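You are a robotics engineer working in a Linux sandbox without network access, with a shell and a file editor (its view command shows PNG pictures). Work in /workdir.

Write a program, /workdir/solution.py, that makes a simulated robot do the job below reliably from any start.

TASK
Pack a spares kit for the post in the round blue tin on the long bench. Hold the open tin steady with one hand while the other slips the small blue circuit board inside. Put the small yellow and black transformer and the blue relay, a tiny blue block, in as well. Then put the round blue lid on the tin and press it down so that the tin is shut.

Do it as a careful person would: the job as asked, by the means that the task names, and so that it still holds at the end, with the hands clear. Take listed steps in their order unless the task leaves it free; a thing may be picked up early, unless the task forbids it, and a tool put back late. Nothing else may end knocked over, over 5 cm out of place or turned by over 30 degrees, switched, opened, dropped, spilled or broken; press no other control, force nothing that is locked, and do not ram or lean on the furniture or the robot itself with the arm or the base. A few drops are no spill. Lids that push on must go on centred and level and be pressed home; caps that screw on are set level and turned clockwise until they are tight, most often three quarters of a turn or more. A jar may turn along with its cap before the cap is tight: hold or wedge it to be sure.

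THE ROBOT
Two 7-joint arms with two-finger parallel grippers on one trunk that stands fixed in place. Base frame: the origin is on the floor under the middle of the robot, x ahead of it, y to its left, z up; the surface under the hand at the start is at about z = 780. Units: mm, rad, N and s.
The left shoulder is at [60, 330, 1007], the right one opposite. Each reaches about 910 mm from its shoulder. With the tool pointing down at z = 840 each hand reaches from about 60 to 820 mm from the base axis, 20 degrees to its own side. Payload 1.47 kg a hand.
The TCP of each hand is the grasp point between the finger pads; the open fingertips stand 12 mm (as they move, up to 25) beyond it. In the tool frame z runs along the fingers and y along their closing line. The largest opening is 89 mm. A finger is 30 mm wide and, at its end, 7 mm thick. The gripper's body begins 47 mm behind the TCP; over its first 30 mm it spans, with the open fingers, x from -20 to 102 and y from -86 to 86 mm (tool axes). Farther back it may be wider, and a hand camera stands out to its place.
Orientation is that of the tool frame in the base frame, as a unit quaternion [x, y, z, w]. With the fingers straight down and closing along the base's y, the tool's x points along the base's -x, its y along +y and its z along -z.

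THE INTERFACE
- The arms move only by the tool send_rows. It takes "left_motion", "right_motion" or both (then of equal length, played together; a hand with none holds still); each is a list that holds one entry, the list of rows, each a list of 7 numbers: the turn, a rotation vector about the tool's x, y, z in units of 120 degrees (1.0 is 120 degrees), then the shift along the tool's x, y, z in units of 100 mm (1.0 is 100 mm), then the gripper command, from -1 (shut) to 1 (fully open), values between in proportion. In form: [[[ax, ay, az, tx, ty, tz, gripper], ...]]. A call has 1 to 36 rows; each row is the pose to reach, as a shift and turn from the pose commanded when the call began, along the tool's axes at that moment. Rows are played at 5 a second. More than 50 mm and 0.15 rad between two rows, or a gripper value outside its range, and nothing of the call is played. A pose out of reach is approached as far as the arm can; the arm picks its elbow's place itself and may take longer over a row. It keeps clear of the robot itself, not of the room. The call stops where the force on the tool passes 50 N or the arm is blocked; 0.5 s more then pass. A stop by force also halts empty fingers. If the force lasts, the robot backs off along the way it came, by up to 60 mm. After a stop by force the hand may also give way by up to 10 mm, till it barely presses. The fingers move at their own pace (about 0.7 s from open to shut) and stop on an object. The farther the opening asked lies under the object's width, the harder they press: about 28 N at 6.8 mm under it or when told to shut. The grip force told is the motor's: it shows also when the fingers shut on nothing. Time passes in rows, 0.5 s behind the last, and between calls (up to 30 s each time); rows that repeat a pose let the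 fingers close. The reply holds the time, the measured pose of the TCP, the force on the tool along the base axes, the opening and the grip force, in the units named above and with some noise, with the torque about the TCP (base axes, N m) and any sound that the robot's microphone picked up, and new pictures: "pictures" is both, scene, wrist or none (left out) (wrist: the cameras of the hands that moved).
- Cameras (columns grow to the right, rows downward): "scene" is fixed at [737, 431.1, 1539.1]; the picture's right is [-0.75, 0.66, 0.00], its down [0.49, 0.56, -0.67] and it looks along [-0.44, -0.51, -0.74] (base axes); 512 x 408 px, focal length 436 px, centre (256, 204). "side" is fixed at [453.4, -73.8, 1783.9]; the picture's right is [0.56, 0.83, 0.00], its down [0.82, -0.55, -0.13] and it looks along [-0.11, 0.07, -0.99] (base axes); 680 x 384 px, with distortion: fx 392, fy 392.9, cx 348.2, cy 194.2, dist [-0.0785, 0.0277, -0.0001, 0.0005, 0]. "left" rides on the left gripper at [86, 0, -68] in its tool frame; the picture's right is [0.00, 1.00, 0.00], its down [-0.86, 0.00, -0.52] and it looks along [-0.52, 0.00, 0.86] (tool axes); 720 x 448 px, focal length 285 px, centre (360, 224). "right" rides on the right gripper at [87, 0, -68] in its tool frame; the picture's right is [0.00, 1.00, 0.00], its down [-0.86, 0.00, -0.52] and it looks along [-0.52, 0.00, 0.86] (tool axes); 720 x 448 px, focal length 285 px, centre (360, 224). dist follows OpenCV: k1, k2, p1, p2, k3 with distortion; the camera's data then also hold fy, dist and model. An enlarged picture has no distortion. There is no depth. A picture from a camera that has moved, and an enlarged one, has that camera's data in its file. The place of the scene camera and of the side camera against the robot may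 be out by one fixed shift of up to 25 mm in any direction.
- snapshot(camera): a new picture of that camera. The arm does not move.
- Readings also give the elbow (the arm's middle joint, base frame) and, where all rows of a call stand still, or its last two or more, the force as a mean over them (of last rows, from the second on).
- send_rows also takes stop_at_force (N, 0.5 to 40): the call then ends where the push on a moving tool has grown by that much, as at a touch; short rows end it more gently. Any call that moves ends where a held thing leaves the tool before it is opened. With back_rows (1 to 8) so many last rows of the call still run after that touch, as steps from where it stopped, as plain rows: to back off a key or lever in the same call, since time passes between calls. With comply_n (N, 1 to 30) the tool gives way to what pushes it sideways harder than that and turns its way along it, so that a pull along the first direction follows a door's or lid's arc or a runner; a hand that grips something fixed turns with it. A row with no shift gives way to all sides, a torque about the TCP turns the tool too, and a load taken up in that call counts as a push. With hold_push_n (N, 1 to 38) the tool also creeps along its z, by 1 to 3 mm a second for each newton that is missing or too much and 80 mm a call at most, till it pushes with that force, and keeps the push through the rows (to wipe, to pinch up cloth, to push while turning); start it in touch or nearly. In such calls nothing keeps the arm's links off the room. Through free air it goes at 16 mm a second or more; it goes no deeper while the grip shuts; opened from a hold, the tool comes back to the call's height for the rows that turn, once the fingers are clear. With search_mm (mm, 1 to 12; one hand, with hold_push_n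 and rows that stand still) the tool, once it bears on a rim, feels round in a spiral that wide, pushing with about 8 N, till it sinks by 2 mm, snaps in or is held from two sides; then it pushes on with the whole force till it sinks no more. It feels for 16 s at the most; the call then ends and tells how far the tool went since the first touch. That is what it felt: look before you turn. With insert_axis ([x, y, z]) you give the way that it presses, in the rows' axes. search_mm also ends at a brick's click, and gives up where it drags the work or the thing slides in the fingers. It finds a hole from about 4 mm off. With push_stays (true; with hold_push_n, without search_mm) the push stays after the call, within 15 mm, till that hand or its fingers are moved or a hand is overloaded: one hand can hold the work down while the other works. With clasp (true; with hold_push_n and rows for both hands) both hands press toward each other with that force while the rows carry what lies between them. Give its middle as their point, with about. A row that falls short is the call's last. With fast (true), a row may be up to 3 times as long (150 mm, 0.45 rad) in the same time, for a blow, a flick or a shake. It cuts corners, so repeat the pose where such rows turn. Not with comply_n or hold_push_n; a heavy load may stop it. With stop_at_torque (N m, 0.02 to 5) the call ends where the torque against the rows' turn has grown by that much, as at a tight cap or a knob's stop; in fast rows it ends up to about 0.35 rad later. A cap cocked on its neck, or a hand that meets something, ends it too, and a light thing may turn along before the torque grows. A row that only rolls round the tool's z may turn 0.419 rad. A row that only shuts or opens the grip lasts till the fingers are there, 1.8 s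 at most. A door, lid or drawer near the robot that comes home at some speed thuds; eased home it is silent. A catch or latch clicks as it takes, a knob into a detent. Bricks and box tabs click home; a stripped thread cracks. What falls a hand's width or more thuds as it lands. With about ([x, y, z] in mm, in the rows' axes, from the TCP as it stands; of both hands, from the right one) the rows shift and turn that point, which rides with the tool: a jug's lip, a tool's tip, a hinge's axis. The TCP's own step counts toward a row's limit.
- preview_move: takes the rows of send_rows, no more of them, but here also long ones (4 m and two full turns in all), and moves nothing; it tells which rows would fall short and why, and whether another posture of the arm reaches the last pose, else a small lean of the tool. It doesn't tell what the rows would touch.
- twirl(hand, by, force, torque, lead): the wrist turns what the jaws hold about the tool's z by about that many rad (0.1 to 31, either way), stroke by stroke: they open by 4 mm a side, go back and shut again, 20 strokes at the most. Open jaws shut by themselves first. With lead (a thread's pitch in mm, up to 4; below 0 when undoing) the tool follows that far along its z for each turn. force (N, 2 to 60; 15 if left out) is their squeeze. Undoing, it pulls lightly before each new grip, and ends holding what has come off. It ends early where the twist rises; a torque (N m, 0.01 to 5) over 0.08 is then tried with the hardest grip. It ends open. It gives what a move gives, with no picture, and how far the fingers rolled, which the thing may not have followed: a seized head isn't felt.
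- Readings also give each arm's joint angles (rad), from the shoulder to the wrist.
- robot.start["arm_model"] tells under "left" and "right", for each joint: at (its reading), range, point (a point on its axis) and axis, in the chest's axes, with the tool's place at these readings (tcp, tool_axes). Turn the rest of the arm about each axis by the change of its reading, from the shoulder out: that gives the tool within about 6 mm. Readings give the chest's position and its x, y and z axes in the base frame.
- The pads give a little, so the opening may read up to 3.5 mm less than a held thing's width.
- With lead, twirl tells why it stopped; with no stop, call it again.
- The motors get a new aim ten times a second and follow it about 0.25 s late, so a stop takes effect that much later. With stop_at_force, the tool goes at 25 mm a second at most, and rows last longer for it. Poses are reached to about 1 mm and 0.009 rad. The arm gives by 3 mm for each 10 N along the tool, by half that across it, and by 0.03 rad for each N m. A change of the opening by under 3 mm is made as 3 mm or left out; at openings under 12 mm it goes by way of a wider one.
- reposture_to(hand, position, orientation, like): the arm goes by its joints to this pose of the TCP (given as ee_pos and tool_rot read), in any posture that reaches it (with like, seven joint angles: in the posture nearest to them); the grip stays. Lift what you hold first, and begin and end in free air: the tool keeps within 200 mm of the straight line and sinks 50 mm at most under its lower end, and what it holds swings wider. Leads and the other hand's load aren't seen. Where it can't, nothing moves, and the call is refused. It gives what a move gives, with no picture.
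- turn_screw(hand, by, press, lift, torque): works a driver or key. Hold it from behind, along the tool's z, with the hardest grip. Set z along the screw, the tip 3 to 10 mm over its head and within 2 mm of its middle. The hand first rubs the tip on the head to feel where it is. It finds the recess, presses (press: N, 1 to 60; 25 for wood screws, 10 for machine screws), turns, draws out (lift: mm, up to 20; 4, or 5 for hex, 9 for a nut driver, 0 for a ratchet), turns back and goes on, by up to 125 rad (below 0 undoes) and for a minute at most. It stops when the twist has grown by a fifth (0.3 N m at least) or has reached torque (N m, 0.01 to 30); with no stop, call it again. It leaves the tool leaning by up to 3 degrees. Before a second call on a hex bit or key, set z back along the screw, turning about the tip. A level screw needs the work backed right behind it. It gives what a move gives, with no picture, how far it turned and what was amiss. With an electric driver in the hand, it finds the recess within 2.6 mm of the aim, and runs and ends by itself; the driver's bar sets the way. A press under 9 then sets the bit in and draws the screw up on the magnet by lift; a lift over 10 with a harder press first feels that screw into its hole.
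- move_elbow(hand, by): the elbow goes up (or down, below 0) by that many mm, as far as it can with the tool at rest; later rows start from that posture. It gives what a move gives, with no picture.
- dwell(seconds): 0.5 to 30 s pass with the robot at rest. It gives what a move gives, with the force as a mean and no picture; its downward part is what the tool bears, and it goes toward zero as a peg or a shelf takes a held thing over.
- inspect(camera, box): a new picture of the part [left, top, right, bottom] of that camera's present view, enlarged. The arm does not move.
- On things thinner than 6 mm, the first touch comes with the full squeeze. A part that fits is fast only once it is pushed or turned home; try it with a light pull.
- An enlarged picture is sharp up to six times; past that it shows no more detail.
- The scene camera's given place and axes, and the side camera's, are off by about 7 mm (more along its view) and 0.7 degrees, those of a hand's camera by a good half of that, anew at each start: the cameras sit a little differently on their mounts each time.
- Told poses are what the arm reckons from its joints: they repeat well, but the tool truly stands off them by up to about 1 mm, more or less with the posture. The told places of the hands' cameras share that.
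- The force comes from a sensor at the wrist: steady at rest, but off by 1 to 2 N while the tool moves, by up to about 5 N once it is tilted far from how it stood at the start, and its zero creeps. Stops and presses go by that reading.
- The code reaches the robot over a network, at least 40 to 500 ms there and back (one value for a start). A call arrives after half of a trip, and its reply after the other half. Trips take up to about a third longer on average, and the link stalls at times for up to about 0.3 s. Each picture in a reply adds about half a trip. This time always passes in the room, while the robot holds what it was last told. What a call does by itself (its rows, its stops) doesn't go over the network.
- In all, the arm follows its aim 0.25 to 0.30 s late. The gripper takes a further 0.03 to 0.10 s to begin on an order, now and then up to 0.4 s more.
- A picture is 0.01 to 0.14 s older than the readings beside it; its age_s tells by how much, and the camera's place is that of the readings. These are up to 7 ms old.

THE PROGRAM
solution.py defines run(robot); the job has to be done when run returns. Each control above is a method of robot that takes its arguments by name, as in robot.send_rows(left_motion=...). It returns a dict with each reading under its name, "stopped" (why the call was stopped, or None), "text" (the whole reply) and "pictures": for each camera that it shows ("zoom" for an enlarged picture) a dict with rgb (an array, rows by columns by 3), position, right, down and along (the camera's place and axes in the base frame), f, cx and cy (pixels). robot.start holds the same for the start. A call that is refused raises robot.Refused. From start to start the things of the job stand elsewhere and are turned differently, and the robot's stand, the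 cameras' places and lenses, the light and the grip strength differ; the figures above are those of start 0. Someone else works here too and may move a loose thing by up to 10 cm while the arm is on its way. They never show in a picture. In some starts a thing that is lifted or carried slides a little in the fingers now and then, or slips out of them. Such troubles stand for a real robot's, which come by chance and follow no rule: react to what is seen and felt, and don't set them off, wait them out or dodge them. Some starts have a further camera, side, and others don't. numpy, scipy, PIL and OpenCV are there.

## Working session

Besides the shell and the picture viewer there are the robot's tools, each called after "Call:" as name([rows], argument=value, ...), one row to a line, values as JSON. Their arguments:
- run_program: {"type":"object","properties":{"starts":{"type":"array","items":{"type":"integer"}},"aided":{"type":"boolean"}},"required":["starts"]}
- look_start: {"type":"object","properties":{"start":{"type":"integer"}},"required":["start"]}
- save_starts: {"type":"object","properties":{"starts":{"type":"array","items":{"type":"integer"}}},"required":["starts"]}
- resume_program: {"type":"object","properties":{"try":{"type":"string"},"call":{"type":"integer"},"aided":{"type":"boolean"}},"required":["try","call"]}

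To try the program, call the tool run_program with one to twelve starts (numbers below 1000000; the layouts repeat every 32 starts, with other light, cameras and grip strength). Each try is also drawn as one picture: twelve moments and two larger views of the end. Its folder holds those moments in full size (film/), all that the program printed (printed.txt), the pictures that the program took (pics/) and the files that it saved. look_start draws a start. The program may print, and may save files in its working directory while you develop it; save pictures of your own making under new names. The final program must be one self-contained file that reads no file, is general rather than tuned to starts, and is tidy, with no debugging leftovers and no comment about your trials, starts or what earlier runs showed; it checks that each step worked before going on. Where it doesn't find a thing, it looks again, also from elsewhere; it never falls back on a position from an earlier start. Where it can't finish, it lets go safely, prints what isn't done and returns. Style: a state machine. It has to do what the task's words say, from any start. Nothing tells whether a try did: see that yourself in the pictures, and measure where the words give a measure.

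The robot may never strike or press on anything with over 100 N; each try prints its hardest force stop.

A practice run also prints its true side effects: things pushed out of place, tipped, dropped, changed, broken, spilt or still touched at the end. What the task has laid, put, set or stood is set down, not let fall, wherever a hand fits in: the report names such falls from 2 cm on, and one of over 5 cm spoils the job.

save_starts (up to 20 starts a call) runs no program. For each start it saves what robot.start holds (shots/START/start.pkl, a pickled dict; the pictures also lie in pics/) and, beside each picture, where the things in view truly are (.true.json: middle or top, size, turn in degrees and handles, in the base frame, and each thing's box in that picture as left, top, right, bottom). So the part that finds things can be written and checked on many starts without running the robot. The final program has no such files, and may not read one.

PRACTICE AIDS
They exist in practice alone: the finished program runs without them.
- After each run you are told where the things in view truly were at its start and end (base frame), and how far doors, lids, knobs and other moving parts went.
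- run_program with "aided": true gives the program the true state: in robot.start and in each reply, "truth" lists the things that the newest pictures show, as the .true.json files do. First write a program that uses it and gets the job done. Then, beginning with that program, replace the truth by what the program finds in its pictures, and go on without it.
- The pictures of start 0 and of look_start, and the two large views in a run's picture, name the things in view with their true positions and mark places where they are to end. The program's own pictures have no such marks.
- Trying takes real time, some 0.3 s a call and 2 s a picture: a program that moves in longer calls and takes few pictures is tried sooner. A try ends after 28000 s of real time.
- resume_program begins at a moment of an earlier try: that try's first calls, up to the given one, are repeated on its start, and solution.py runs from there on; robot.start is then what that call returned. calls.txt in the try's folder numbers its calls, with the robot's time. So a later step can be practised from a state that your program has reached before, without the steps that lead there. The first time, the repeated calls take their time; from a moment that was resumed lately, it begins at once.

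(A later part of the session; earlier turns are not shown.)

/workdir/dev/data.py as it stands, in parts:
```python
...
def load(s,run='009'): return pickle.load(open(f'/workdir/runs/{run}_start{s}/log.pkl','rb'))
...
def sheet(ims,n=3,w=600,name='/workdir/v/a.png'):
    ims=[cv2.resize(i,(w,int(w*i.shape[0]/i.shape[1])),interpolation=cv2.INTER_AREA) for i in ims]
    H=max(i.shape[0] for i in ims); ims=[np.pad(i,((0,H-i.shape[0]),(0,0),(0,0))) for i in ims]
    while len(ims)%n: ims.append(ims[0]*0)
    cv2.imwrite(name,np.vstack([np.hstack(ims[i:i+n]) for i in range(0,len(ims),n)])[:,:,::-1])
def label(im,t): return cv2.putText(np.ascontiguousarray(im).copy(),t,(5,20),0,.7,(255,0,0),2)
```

```bash
cd /workdir; ls . src dev runs | head -100; cat src/a_head.py; cat src/b_view.py
```

```text
.:
dev
mont.py
pics
runs
shots
solution.py
src
start0
tab.py
v

dev:
base.py
data.py
e1.py
e2.py
e3.py
e4.py
e5.py
e6.py
e7.py
handgrid.py
mounts.pkl
off.py
t1.py
tags.py

runs:
003_start0
004_start0
005_start0
006_start0
007_start0
008_start0
009_start1
009_start10
009_start13
009_start2
009_start23
009_start24
009_start28
009_start29
009_start3
009_start6
009_start7
009_start8

src:
a_head.py
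b_view.py
"""Pack a spares kit into the round blue tin and shut it.

A state machine drives the job: survey the bench, calibrate both hand cameras on
the tin's rim, then for each part look, pick and set down (the board with the
other hand holding the tin's wall), check the contents, hook the lid on and
press it home.  Units are mm, rad and N, in the robot's base frame.
"""
from dataclasses import dataclass, field

import cv2
import numpy as np
from scipy.ndimage import gaussian_filter1d, map_coordinates
from scipy.optimize import least_squares
from scipy.signal import fftconvolve
from scipy.spatial.transform import Rotation

# ---------------------------------------------------------------- dimensions

BENCH = 780.0
TIN_RADIUS, TIN_INNER, RIM, TIN_FLOOR = 98.0, 93.0, BENCH + 85.0, BENCH + 4.0
RIM_LINE = 97.5                 # radius of the bright line on top of the wall
LID_RADIUS, LID_EDGE, LID_TOP, KNOB_TOP = 101.0, 13.0, 19.0, 34.0
KNOB_WIDTH = 22.0
LID_SEAT = RIM - 14.5           # height of the skirt's lower edge on the shut tin
POT_RADIUS, POT_HEIGHT = 38.0, 100.0
PART_SIZE = {"board": (100.0, 60.0, 12.0), "transformer": (42.0, 34.0, 30.0),
             "relay": (33.0, 16.0, 20.0)}

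SHOULDER = {"left": np.array([60.0, 330.0, 1007.0]), "right": np.array([60.0, -330.0, 1007.0])}
SIDE = {"left": 1.0, "right": -1.0}
OTHER = {"left": "right", "right": "left"}
OPEN = 89.0
UP = np.array([0.0, 0.0, 1.0])


# ------------------------------------------------------------------ geometry

def wrap(angle):
    return (angle + np.pi) % (2 * np.pi) - np.pi


def heading(angle):
    return np.array([np.cos(angle), np.sin(angle)])


def at(xy, z):
    return np.array([xy[0], xy[1], z], float)


def turn(rotvec):
    return Rotation.from_rotvec(rotvec).as_matrix()


def tool_axes(yaw, pitch=0.0, roll=0.0):
    """Tool frame that points down with its camera side toward `yaw`; pitch lifts the camera."""
    return Rotation.from_euler("ZYX", [yaw, -pitch, roll]).as_matrix() @ np.diag([1.0, -1.0, -1.0])


def tool_angles(axes):
    yaw, pitch, roll = Rotation.from_matrix(axes @ np.diag([1.0, -1.0, -1.0])).as_euler("ZYX")
    return np.array([yaw, -pitch, roll])


def azimuth(side, point):
    """Direction from a shoulder to a point; the wrist's roll is centred on it."""
    return float(np.arctan2(point[1] - SHOULDER[side][1], point[0] - SHOULDER[side][0]))


def tip_length(gap):
    """How far the fingertips stand beyond the TCP at this opening."""
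    return float(np.sqrt(55.0 ** 2 - (gap / 2 - 9.0) ** 2) - 30.0)


def hand_boxes(gap):
    """The hand as boxes (x, y, z ranges) in the tool frame: fingers and links, then the rest."""
    half, tip = gap / 2, tip_length(gap)
    fingers = [((-15, 15), (half, half + 7), (tip - 8, tip)),
               ((-16, 16), (half, half + 13), (tip - 45, tip - 8)),
               ((-13, 13), (half, half + 30), (tip - 58, tip - 45)),
               ((-13, 13), (half, half + 44), (tip - 90, tip - 58))]
    fingers += [(x, (-y[1], -y[0]), z) for x, y, z in fingers]
    body = [((-27, 27), (-52, 52), (-90, -46)), ((-38, 38), (-54, 54), (-200, -90)),
            ((-57, -30), (-16, 16), (-126, -78)), ((76, 108), (-18, 18), (-102, -63)),
            ((38, 80), (-8, 8), (-130, -88))]
    return fingers, body


def box_corners(box):
    return np.array([[x, y, z] for x in box[0] for y in box[1] for z in box[2]], float)


# -------------------------------------------------------------------- vision

class View:
    """One picture of a hand camera, with that camera's mount correction applied."""

    def __init__(self, picture, mount, tool_position, tool_rotation, gap):
        self.rgb = np.asarray(picture["rgb"], np.float32)
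        self.f, self.centre = float(picture["f"]), np.array([picture["cx"], picture["cy"]]) - 0.5
        if picture.get("dist") is not None:
            lens = np.array([[self.f, 0, self.centre[0]], [0, picture.get("fy", self.f), self.centre[1]], [0, 0, 1]])
            plain = np.array([[self.f, 0, self.centre[0]], [0, self.f, self.centre[1]], [0, 0, 1]])
            self.rgb = cv2.undistort(self.rgb, lens, np.asarray(picture["dist"], float), None, plain)
        self.told_position = np.asarray(picture["position"], float)
        self.told_axes = np.column_stack([picture["right"], picture["down"], picture["along"]])
        self.tool_position, self.tool_rotation = tool_position, tool_rotation
        self.correct(mount)
        self.clear = self._clear_of_fingers(gap, 7.0 if not np.any(mount) else 2.5)
        self.blue, self.yellow, self.light = self._colours()

    def correct(self, mount):
        self.position = self.told_position + self.told_axes @ mount[:3]
        self.axes = self.told_axes @ turn(mount[3:])

    def project(self, points):
        local = (np.asarray(points) - self.position) @ self.axes
        depth = np.maximum(local[..., 2:], 1e-3)
        return local[..., :2] / depth * self.f + self.centre

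    def rays(self, pixels):
        flat = (np.asarray(pixels, float) - self.centre) / self.f
        return np.concatenate([flat, np.ones(flat.shape[:-1] + (1,))], -1) @ self.axes.T

    def on_plane(self, pixels, z):
        """Where the rays through these pixels meet a level plane, as x and y."""
        rays = self.rays(pixels)
        return self.position[:2] + rays[..., :2] * (z - self.position[2]) / np.minimum(rays[..., 2:], -1e-3)

    def sample(self, image, pixels):
        return map_coordinates(image, [pixels[..., 1], pixels[..., 0]], order=1, cval=0.0)

    def sees(self, points):
        return self.sample(self.clear, self.project(points)) > 0.99

    def plan(self, images, z, corner, shape, step):
        """The images as seen from straight above on a level plane; rows run along x."""
        x, y = np.meshgrid(corner[0] + step * np.arange(shape[0]), corner[1] + step * np.arange(shape[1]),
                           indexing="ij")
        pixels = np.clip(self.project(np.stack([x, y, np.full_like(x, z)], -1)), -10, 2000).astype(np.float32)
        return [cv2.remap(image, pixels[..., 0], pixels[..., 1], cv2.INTER_LINEAR) for image in images]

    def _clear_of_fingers(self, gap, margin):
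        clear = np.ones(self.rgb.shape[:2], np.float32)
        for box in hand_boxes(gap)[0] + [((-27, 27), (-52, 52), (-60, -46))]:
            corners = box_corners([(low - margin, high + margin) for low, high in box])
            pixels = np.clip(self.project(corners @ self.tool_rotation.T + self.tool_position), -3000, 3000)
            cv2.fillConvexPoly(clear, cv2.convexHull(pixels.astype(np.int32)), 0.0)
        clear[[0, 1, -2, -1], :] = 0.0
        clear[:, [0, 1, -2, -1]] = 0.0
        return clear

    def _colours(self):
        """Blueness, yellowness and brightness, against the greys that fill most of the picture."""
        smooth = cv2.GaussianBlur(self.rgb, (0, 0), 0.7)
        pixels = smooth[::4, ::4][self.clear[::4, ::4] > 0]
        greys = pixels[(np.ptp(pixels, axis=1) < 0.42 * pixels.max(1)) & (pixels.max(1) > 25) & (pixels.max(1) < 240)]
        cast = np.median(greys / greys.mean(1, keepdims=True), 0) if len(greys) > 200 else np.ones(3)
        red, green, blue = np.moveaxis(smooth / np.clip(cast, 0.85, 1.15).astype(np.float32), -1, 0)
        return ((blue - red) / (blue + red + 25), (np.minimum(red, green) - blue) / (green + blue + 40),
                self.rgb.mean(-1))


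@dataclass
class Circle:
    xy: np.ndarray
    radius: float
    support: float              # the share of the whole outline that was seen and fits
    pixels: np.ndarray


SEARCH_CORNER, SEARCH_SHAPE, SEARCH_STEP = (30.0, -660.0), (300, 440), 3.0


def disc(radius, step):
    span = np.arange(-int(radius / step) - 2, int(radius / step) + 3) * step
    return np.meshgrid(span, span, indexing="ij")


def best_cell(score):
    cell = np.unravel_index(np.argmax(score), score.shape)
    return np.array(SEARCH_CORNER) + SEARCH_STEP * np.array(cell), float(score[cell])


def outline_peaks(view, outline, reach, response):
    """For each point of a closed outline in the picture, the strongest response across it."""
    tangent = np.roll(outline, -1, 0) - np.roll(outline, 1, 0)
    tangent /= np.linalg.norm(tangent, axis=1, keepdims=True) + 1e-9
    normal = tangent[:, ::-1] * [1, -1]
    normal *= np.sign(np.median(np.sum(normal * (outline - np.median(outline, 0)), 1)))
    offsets = np.arange(-reach - 4, reach + 4.01, 0.25)
    lines = outline[:, None] + offsets[None, :, None] * normal[:, None]
    strength = response([lines + shift * tangent[:, None] for shift in (-1.5, -0.5, 0.5, 1.5)])[:, 16:-16]
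    peak = np.argmax(strength, 1)
    index = np.arange(len(outline))
    found = lines[index, peak + 16]
    usable = (peak > 0) & (peak < strength.shape[1] - 1) & (view.sample(view.clear, found) > 0.99)
    return found, strength[index, peak] * usable


def ring(xy, radius, z, count=180):
    angles = np.linspace(0, 2 * np.pi, count, endpoint=False)
    return np.column_stack([xy[0] + radius * np.cos(angles), xy[1] + radius * np.sin(angles), np.full(count, z)])


def consensus_circle(points, radius, slack, tolerance):
    """The circle of about this radius that most of the points lie on."""
    trios = points[np.random.default_rng(0).integers(len(points), size=(300, 3))]
    matrix = np.concatenate([2 * trios, np.ones((len(trios), 3, 1))], -1)
    keep = np.abs(np.linalg.det(matrix)) > 1000
    solved = np.linalg.solve(matrix[keep], np.sum(trios[keep] ** 2, -1)[..., None])[..., 0]
    radii = np.sqrt(np.maximum(solved[:, 2] + np.sum(solved[:, :2] ** 2, 1), 0))
    misses = np.abs(np.linalg.norm(points - solved[:, None, :2], axis=-1) - radii[:, None])
    votes = np.sum(misses < tolerance, 1) * (np.abs(radii - radius) < slack)
    if not len(votes) or votes.max() < 20:
        return None
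    best = np.argmax(votes)
    return np.array([*solved[best, :2], radii[best]])


def trace_rim(view, guess):
    """Fit the thin bright line on top of the tin's wall, starting from a rough centre."""
    def ridge(lines):
        level = gaussian_filter1d(np.mean([view.sample(view.light, line) for line in lines], 0), 1.5, axis=1)
        inner, outer = np.roll(level, 10, 1), np.roll(level, -10, 1)
        return np.where(level > np.maximum(inner, outer), level - (inner + outer) / 2, 0.0)

    scale = (view.position[2] - RIM) / view.f
    circle = np.array([*guess, RIM_LINE])
    for reach in (round(9 / scale), 2.5):
        pixels, strength = outline_peaks(view, view.project(ring(circle, circle[2], RIM)), reach, ridge)
        pixels = pixels[strength > 10]
        if len(pixels) < 30:
            return None
        points = view.on_plane(pixels, RIM)
        circle = consensus_circle(points, RIM_LINE, 9.0, 1.2 * scale)
        if circle is None:
            return None
        fit = least_squares(lambda c: np.linalg.norm(points - c[:2], axis=1) - c[2], circle,
                            loss="cauchy", f_scale=0.5 * scale)
        circle, good = fit.x, np.abs(fit.fun) < 1.2 * scale
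    return Circle(circle[:2], circle[2], good.sum() / 180, pixels[good])


def find_tin(view):
    """The open tin: a ring of the rim's size at the rim's height whose inside is not blue."""
    smooth = cv2.GaussianBlur(view.light, (0, 0), 0.8)
    ridges = np.clip((smooth - cv2.medianBlur(smooth, 5)) / 6, 0, 1) * view.clear
    light, ridges, blue, clear = view.plan([smooth, cv2.dilate(ridges, np.ones((2, 2))), view.blue, view.clear],
                                           RIM, SEARCH_CORNER, SEARCH_SHAPE, SEARCH_STEP)
    slope = cv2.Sobel(light, cv2.CV_32F, 0, 1) + 1j * cv2.Sobel(light, cv2.CV_32F, 1, 0)
    edges = slope ** 2 / (np.abs(slope) ** 2 + 40 ** 2) * cv2.erode(clear, np.ones((3, 3)))
    x, y = disc(RIM_LINE + 6, SEARCH_STEP)
    band = np.exp(-0.5 * ((np.hypot(x, y) - RIM_LINE) / 2.5) ** 2)
    band /= band.sum()
    inside = np.hypot(x, y) < RIM_LINE - 8
    score = (fftconvolve(edges, band * np.exp(-2j * np.arctan2(y, x)), "same").real + fftconvolve(ridges, band, "same")
             - fftconvolve((blue > 0.25) * 1.0, inside / inside.sum(), "same"))
    circle = trace_rim(view, best_cell(score)[0])
    return circle if circle and circle.support > 0.3 else None


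def blue_edge(view):
    def response(lines):
        level = np.mean([view.sample(view.blue, line) for line in lines], 0)
        return -gaussian_filter1d(level, 3.0, axis=1, order=1) * 4
    return response


def lid_miss(view, pixels, centre, axis):
    """How far outside the lid's skirt the rays through these pixels pass."""
    rays, start = view.rays(pixels), view.position - centre
    rise, height = rays @ axis, start @ axis
    across, offset = rays - rise[:, None] * axis, start - height * axis
    nearest = -(across @ offset) / np.maximum(np.sum(across ** 2, 1), 1e-9)
    nearest = np.clip(nearest, (LID_EDGE - height) / rise, -height / rise)
    return np.linalg.norm(offset + nearest[:, None] * across, axis=1) - LID_RADIUS


def lid_outline(view, centre, axis):
    """The lid's silhouette in the picture: the skirt's lower edge near by, its shoulder elsewhere."""
    frame = Rotation.align_vectors([axis], [UP])[0].as_matrix()
    spokes = ring((0, 0), 1.0, 0.0) @ frame.T
    facing = spokes @ (view.position - centre) > LID_RADIUS
    return view.project(centre + LID_RADIUS * spokes + np.where(facing, 0.0, LID_EDGE)[:, None] * axis)


def trace_lid(view, centre, free):
    """Fit the lid's outline.  It lies level at the given height, or is `free` to sit any way.

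    Returns the middle of the skirt's lower edge, the lid's axis and the share of the outline that fits.
    """
    def unpack(p):
        return (centre + p[:3], turn([p[3] / LID_RADIUS, p[4] / LID_RADIUS, 0]) @ UP) if free \
            else (centre + at(p, 0), UP)

    scale = (view.position[2] - centre[2] - LID_EDGE) / view.f
    state = np.zeros(5 if free else 2)
    for reach, softness in ((round(14 / scale), 3.0), (round(5 / scale), 1.0), (3.0, 0.6)):
        pixels, strength = outline_peaks(view, lid_outline(view, *unpack(state)), reach, blue_edge(view))
        pixels = pixels[strength > 0.02]
        if len(pixels) < 30:
            return None
        fit = least_squares(lambda p: np.append(lid_miss(view, pixels, *unpack(p)), 0.02 * p), state,
                            loss="cauchy", f_scale=softness * max(scale, 0.6))
        state = fit.x
    return *unpack(state), np.sum(np.abs(fit.fun[:len(pixels)]) < 2.0 * max(scale, 0.6)) / 180


def find_lid(view, foot=BENCH):
    """The lid lying level with its skirt at this height: a blue disc with little blue round it."""
    blue, clear = view.plan([np.clip((view.blue - 0.06) / 0.1, 0, 1), view.clear], foot + LID_EDGE / 2,
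                            SEARCH_CORNER, SEARCH_SHAPE, SEARCH_STEP)
    x, y = disc(LID_RADIUS + 25, SEARCH_STEP)
    inside, around = np.hypot(x, y) < LID_RADIUS, np.abs(np.hypot(x, y) - LID_RADIUS - 14) < 10
    score = (fftconvolve((2 * blue - 1) * clear, inside / inside.sum(), "same")
             - fftconvolve(blue * clear, around / around.sum(), "same"))
    xy, fill = best_cell(score)
    traced = trace_lid(view, at(xy, foot), False) if fill > 0.4 else None
    return Circle(traced[0][:2], LID_RADIUS, traced[2], None) if traced and traced[2] > 0.35 else None


def solve_mount(views, rims):
    """The camera's shift and turn on its mount that make all these views of the rim agree."""
    spread = np.array([6.0, 6.0, 6.0, 0.01, 0.01, 0.01])

    def misses(p):
        out = [0.3 * p[:6]]
        for view, rim in zip(views, rims):
            view.correct(p[:6] * spread)
            radial = np.linalg.norm(view.on_plane(rim.pixels, RIM) - p[6:], axis=1) - RIM_LINE
            out.append(radial * 0.15)
        return np.concatenate(out)

    fit = least_squares(misses, [0] * 6 + list(np.mean([rim.xy for rim in rims], 0)))
    mount = fit.x[:6] * spread
    return mount, fit.x[6:], float(np.sqrt(np.mean(misses(fit.x)[6:] ** 2)) / 0.15)
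```

```bash
cd /workdir; cat dev/base.py dev/data.py dev/off.py dev/t1.py; cat dev/e7.py
```

```text
import numpy as np, cv2, pickle, time
from scipy.spatial.transform import Rotation as Rot
SH={'left':np.array([60.,330.]),'right':np.array([60.,-330.])}
def Rz(a): return Rot.from_rotvec([0,0,a]).as_matrix()
def Ry(a): return Rot.from_rotvec([0,a,0]).as_matrix()
def Rx(a): return Rot.from_rotvec([a,0,0]).as_matrix()
def wrap(a): return (a+np.pi)%(2*np.pi)-np.pi
def tool(yaw,pitch=0.,roll=0.):
    return Rz(yaw)@np.diag([1.,-1,-1])@Ry(pitch)@Rx(roll)
D=np.radians
class Bot:
    def __init__(s,robot):
        s.r=robot; s.st=dict(robot.start); s.grip={h:s.st[h+'_finger_gap'] for h in SH}; s.log=[]
    def upd(s,r):
        s.st.update(r); return r
    def pose(s,h): return np.array(s.st[h+'_ee_pos']),Rot.from_quat(s.st[h+'_tool_rot']).as_matrix()
    def ypr(s,R):
        y,p,r=Rot.from_matrix(R@np.diag([1.,-1,-1])).as_euler('ZYX'); return np.array([y,-p,r])
    def az(s,h,p): return np.arctan2(p[1]-SH[h][1],p[0]-SH[h][0])
    def rows(s,h,p1,ypr,gap,step=40,turn=.13,n=None):
        p0,R0=s.pose(h); a0=s.ypr(R0); p1=np.array(p1,float); a1=np.array(ypr,float)
        a0[0]=s.az(h,p0)+wrap(a0[0]-s.az(h,p0)); a1[0]=s.az(h,p1)+wrap(a1[0]-s.az(h,p1))
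        n=n or max(1,int(np.ceil(max(np.linalg.norm(p1-p0)/step,np.linalg.norm(a1-a0)/turn))))
        out=[]
        for i in range(1,n+1):
            t=i/n; out.append((p0+(p1-p0)*t,tool(*(a0+(a1-a0)*t))))
        return out
    def enc(s,h,poses,gap):
        p0,R0=s.pose(h)
        return [[*(Rot.from_matrix(R0.T@R).as_rotvec()/D(120)),*(R0.T@(p-p0)/100),float(np.clip(gap/44.5-1,-1,1))] for p,R in poses]
    def go(s,h,p,ypr,gap=None,step=40,n=None,**kw):
        if gap is not None: s.grip[h]=gap
        P=s.rows(h,p,ypr,gap,step,n=n)
        while P:
            k=P[:20] if len(P)>20 and not n else P; P=P[len(k):]
            r=s.upd(s.r.send_rows(**{h+'_motion':[[[float(x) for x in row] for row in s.enc(h,k,s.grip[h])]]},**kw))
            if r['stopped']: break
        q,R=s.pose(h)
        print(h,'go',np.round(p,1),np.round(np.degrees(ypr)),'->',q,np.round(np.degrees(s.ypr(R)),1),'F',r[h+'_force'],'T',r[h+'_torque'],'gap',r[h+'_finger_gap'],r[h+'_grip_force'],'t',r['clock'],r['stopped'])
        return r
    def snap(s,cam,tag='',box=None):
        r=s.r.snapshot(camera=cam) if box is None else s.r.inspect(camera=cam,box=box)
        s.upd(r); pic=r['pictures'][cam if box is None else 'zoom']
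        s.log.append(dict(tag=tag,cam=cam,pic=pic,st={k:v for k,v in s.st.items() if k not in('pictures','arm_model')}))
        return pic
    def save(s): pickle.dump(s.log,open('log.pkl','wb'))
import pickle,glob,numpy as np,cv2
def load(s,run='009'): return pickle.load(open(f'/workdir/runs/{run}_start{s}/log.pkl','rb'))
S=[1,2,3,6,7,8,10,13,23,24,28,29]
def sheet(ims,n=3,w=600,name='/workdir/v/a.png'):
    ims=[cv2.resize(i,(w,int(w*i.shape[0]/i.shape[1])),interpolation=cv2.INTER_AREA) for i in ims]
    H=max(i.shape[0] for i in ims); ims=[np.pad(i,((0,H-i.shape[0]),(0,0),(0,0))) for i in ims]
    while len(ims)%n: ims.append(ims[0]*0)
    cv2.imwrite(name,np.vstack([np.hstack(ims[i:i+n]) for i in range(0,len(ims),n)])[:,:,::-1])
def label(im,t): return cv2.putText(np.ascontiguousarray(im).copy(),t,(5,20),0,.7,(255,0,0),2)
import sys,glob,json; sys.path.insert(0,'/workdir/dev')
from data import *
import time
exec(''.join(open(f).read() for f in sorted(glob.glob('/workdir/src/[a-c]_*.py'))))
np.set_printoptions(precision=1,suppress=True,linewidth=200)
def mk(l,mount=np.zeros(6)):
    h=l['cam'];st=l['st']
    return View(l['pic'],mount,np.array(st[h+'_ee_pos']),Rotation.from_quat(st[h+'_tool_rot']).as_matrix(),st[h+'_finger_gap'])
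def truth(l,n):
    t=[t for t in l['st'].get('truth',[]) if t['name']==n and t['centre'][2]!=806]
    return t[0] if t else None
from off import *
M={}
for s in S:
    L=load(s)
    for h in('left','right'):
        ls=[l for l in L if l['cam']==h and l['tag'] in('cal0','cal1','cal2','cal3')]
        vs=[mk(l) for l in ls]; t0=time.time(); rs=[find_tin(v) for v in vs]; dt=time.time()-t0
        m,xy,rms=solve_mount(vs,rs); M[s,h]=m
        print(s,h,'sup',[round(float(r.support),2) for r in rs],'mount',m[:3],np.degrees(m[3:]),'err',xy-truth(ls[-1],'biscuit tin')['centre'][:2],'rms %.2f'%rms,'r',np.array([trace_rim(v,xy).radius for v in vs]),end=' ')
        for l in L:
            if l['cam']==h and l['tag']=='nadir lid':
                c=find_lid(mk(l,m)); print('lid',c.xy-truth(l,'lid')['centre'][:2],'%.2f'%c.support,end='')
        print()
pickle.dump(M,open('/workdir/dev/mounts.pkl','wb')); print(dt/4)
def run(robot):
    import builtins
    b=Bot(robot)
    for h in SH: b.log.append(dict(tag='start',cam=h,pic=robot.start['pictures'][h],st={k:v for k,v in b.st.items() if k not in('pictures','arm_model')}))
    T={}
    def upd():
        for t in b.st['truth']:
            if t['centre'][2]!=806: T[t['name']]=t
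    upd()
    sg={'left':1,'right':-1}
    def look(h,p,yaw,tag):
        b.go(h,p,[yaw,0,0]); b.snap(h,tag); upd()
    for h in SH: look(h,[420,150*sg[h],1120],np.pi,'A')
    b.go('right',[330,-400,1100],[D(140),0,0])
    for h in SH:
        s=sg[h]
        look(h,[580,100*s,1080],0,'B')
        t=T['biscuit tin']['centre']; az=b.az(h,t)
        look(h,[t[0],t[1],1000],az-s*D(110),'cal0')
        look(h,[t[0],t[1],1000],az,'cal1')
        look(h,[t[0],t[1],1000],az+s*D(110),'cal2')
        look(h,[t[0],t[1],930],az+s*D(55),'cal3')
        for n in ('timing board','transformer','relay','lid'):
            c=np.array(T[n]['centre'])
            if (c[1]>0)!=(h=='left'): continue
            az=b.az(h,c); d=0 if n=='lid' else 75
            look(h,[c[0]-d*np.cos(az),c[1]-d*np.sin(az),925],az,'nadir '+n)
            if n!='lid':
                y=D(T[n]['yaw']); y=y if np.cos(y-az)>0 else y+np.pi
                look(h,[c[0],c[1],910],y,'hover '+n)
        b.go(h,[330,400*s,1100],[0,0,0])
    b.save()
```

```bash
cd /workdir; cat > dev/v1.py <<'E'
from data import *
import sys
tag=sys.argv[1]
ims=[]
for s in S:
    for l in load(s):
        if l['tag']==tag: ims.append(label(l['pic']['rgb'],f"{s} {l['cam']}"))
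sheet(ims[:int(sys.argv[2]) if len(sys.argv)>2 else 12],3,620)
E
cd dev; python v1.py 'nadir relay'; python - <<'E'
from data import *
for l in load(1)[:1]:
    for t in l['st']['truth']: print(t)
E
```

```text
{'name': 'timing board', 'centre': [617.0, 31.0, 786.0], 'size': [100.0, 60.0, 12.0], 'yaw': 169.0, 'tilt': 0, 'foot_top_z': [780.0, 792.0]}
{'name': 'biscuit tin', 'centre': [335.0, -46.0, 822.0], 'size': [196.0, 196.0, 85.0], 'yaw': 106.0, 'tilt': 0, 'foot_top_z': [780.0, 865.0]}
{'name': 'transformer', 'centre': [640.0, 122.0, 795.0], 'size': [42.0, 34.0, 30.0], 'yaw': 173.0, 'tilt': 0, 'foot_top_z': [780.0, 810.0]}
{'name': 'relay', 'centre': [539.0, -128.0, 790.0], 'size': [33.0, 16.0, 20.0], 'yaw': 33.0, 'tilt': 0, 'foot_top_z': [780.0, 800.0]}
{'name': 'yellow pot', 'centre': [400.0, -240.0, 830.0], 'size': [76.0, 74.0, 100.0], 'yaw': 180.0, 'tilt': 0, 'foot_top_z': [780.0, 880.0]}
{'name': 'lid', 'centre': [400.0, 250.0, 797.0], 'size': [202.0, 202.0, 34.0], 'yaw': 180.0, 'tilt': 0, 'foot_top_z': [780.0, 814.0], 'handles': [[400.0, 250.0, 809.0]]}
```

View /workdir/v/a.png

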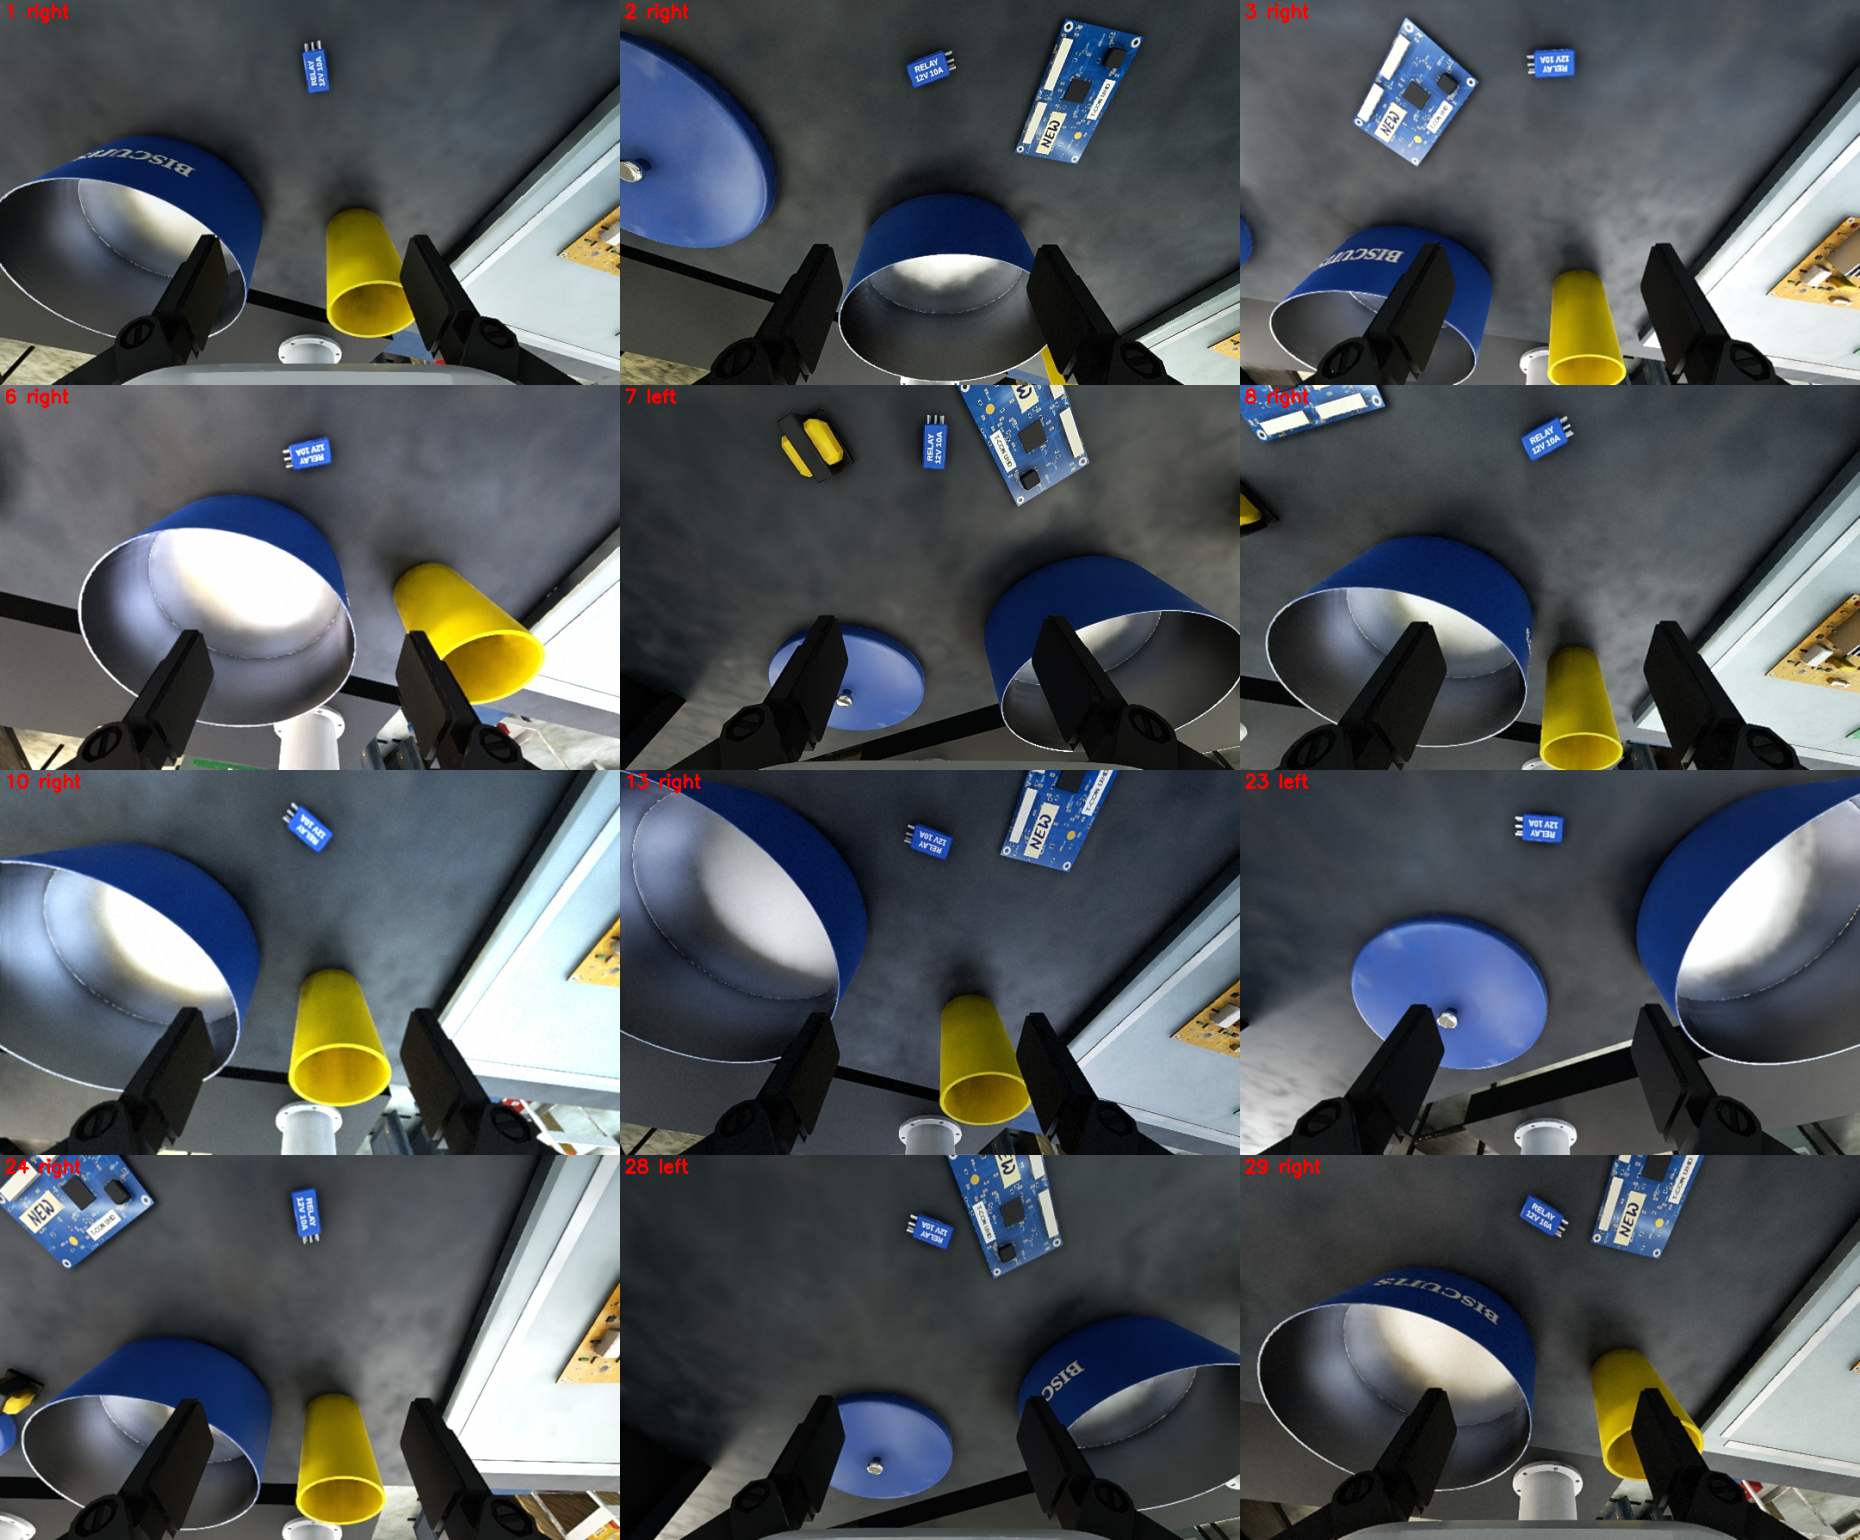

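```bash
cd /workdir/dev; python v1.py 'B' 12; cp ../v/a.png ../v/b.png; python v1.py 'A' 12
```

```text
(no output)
```

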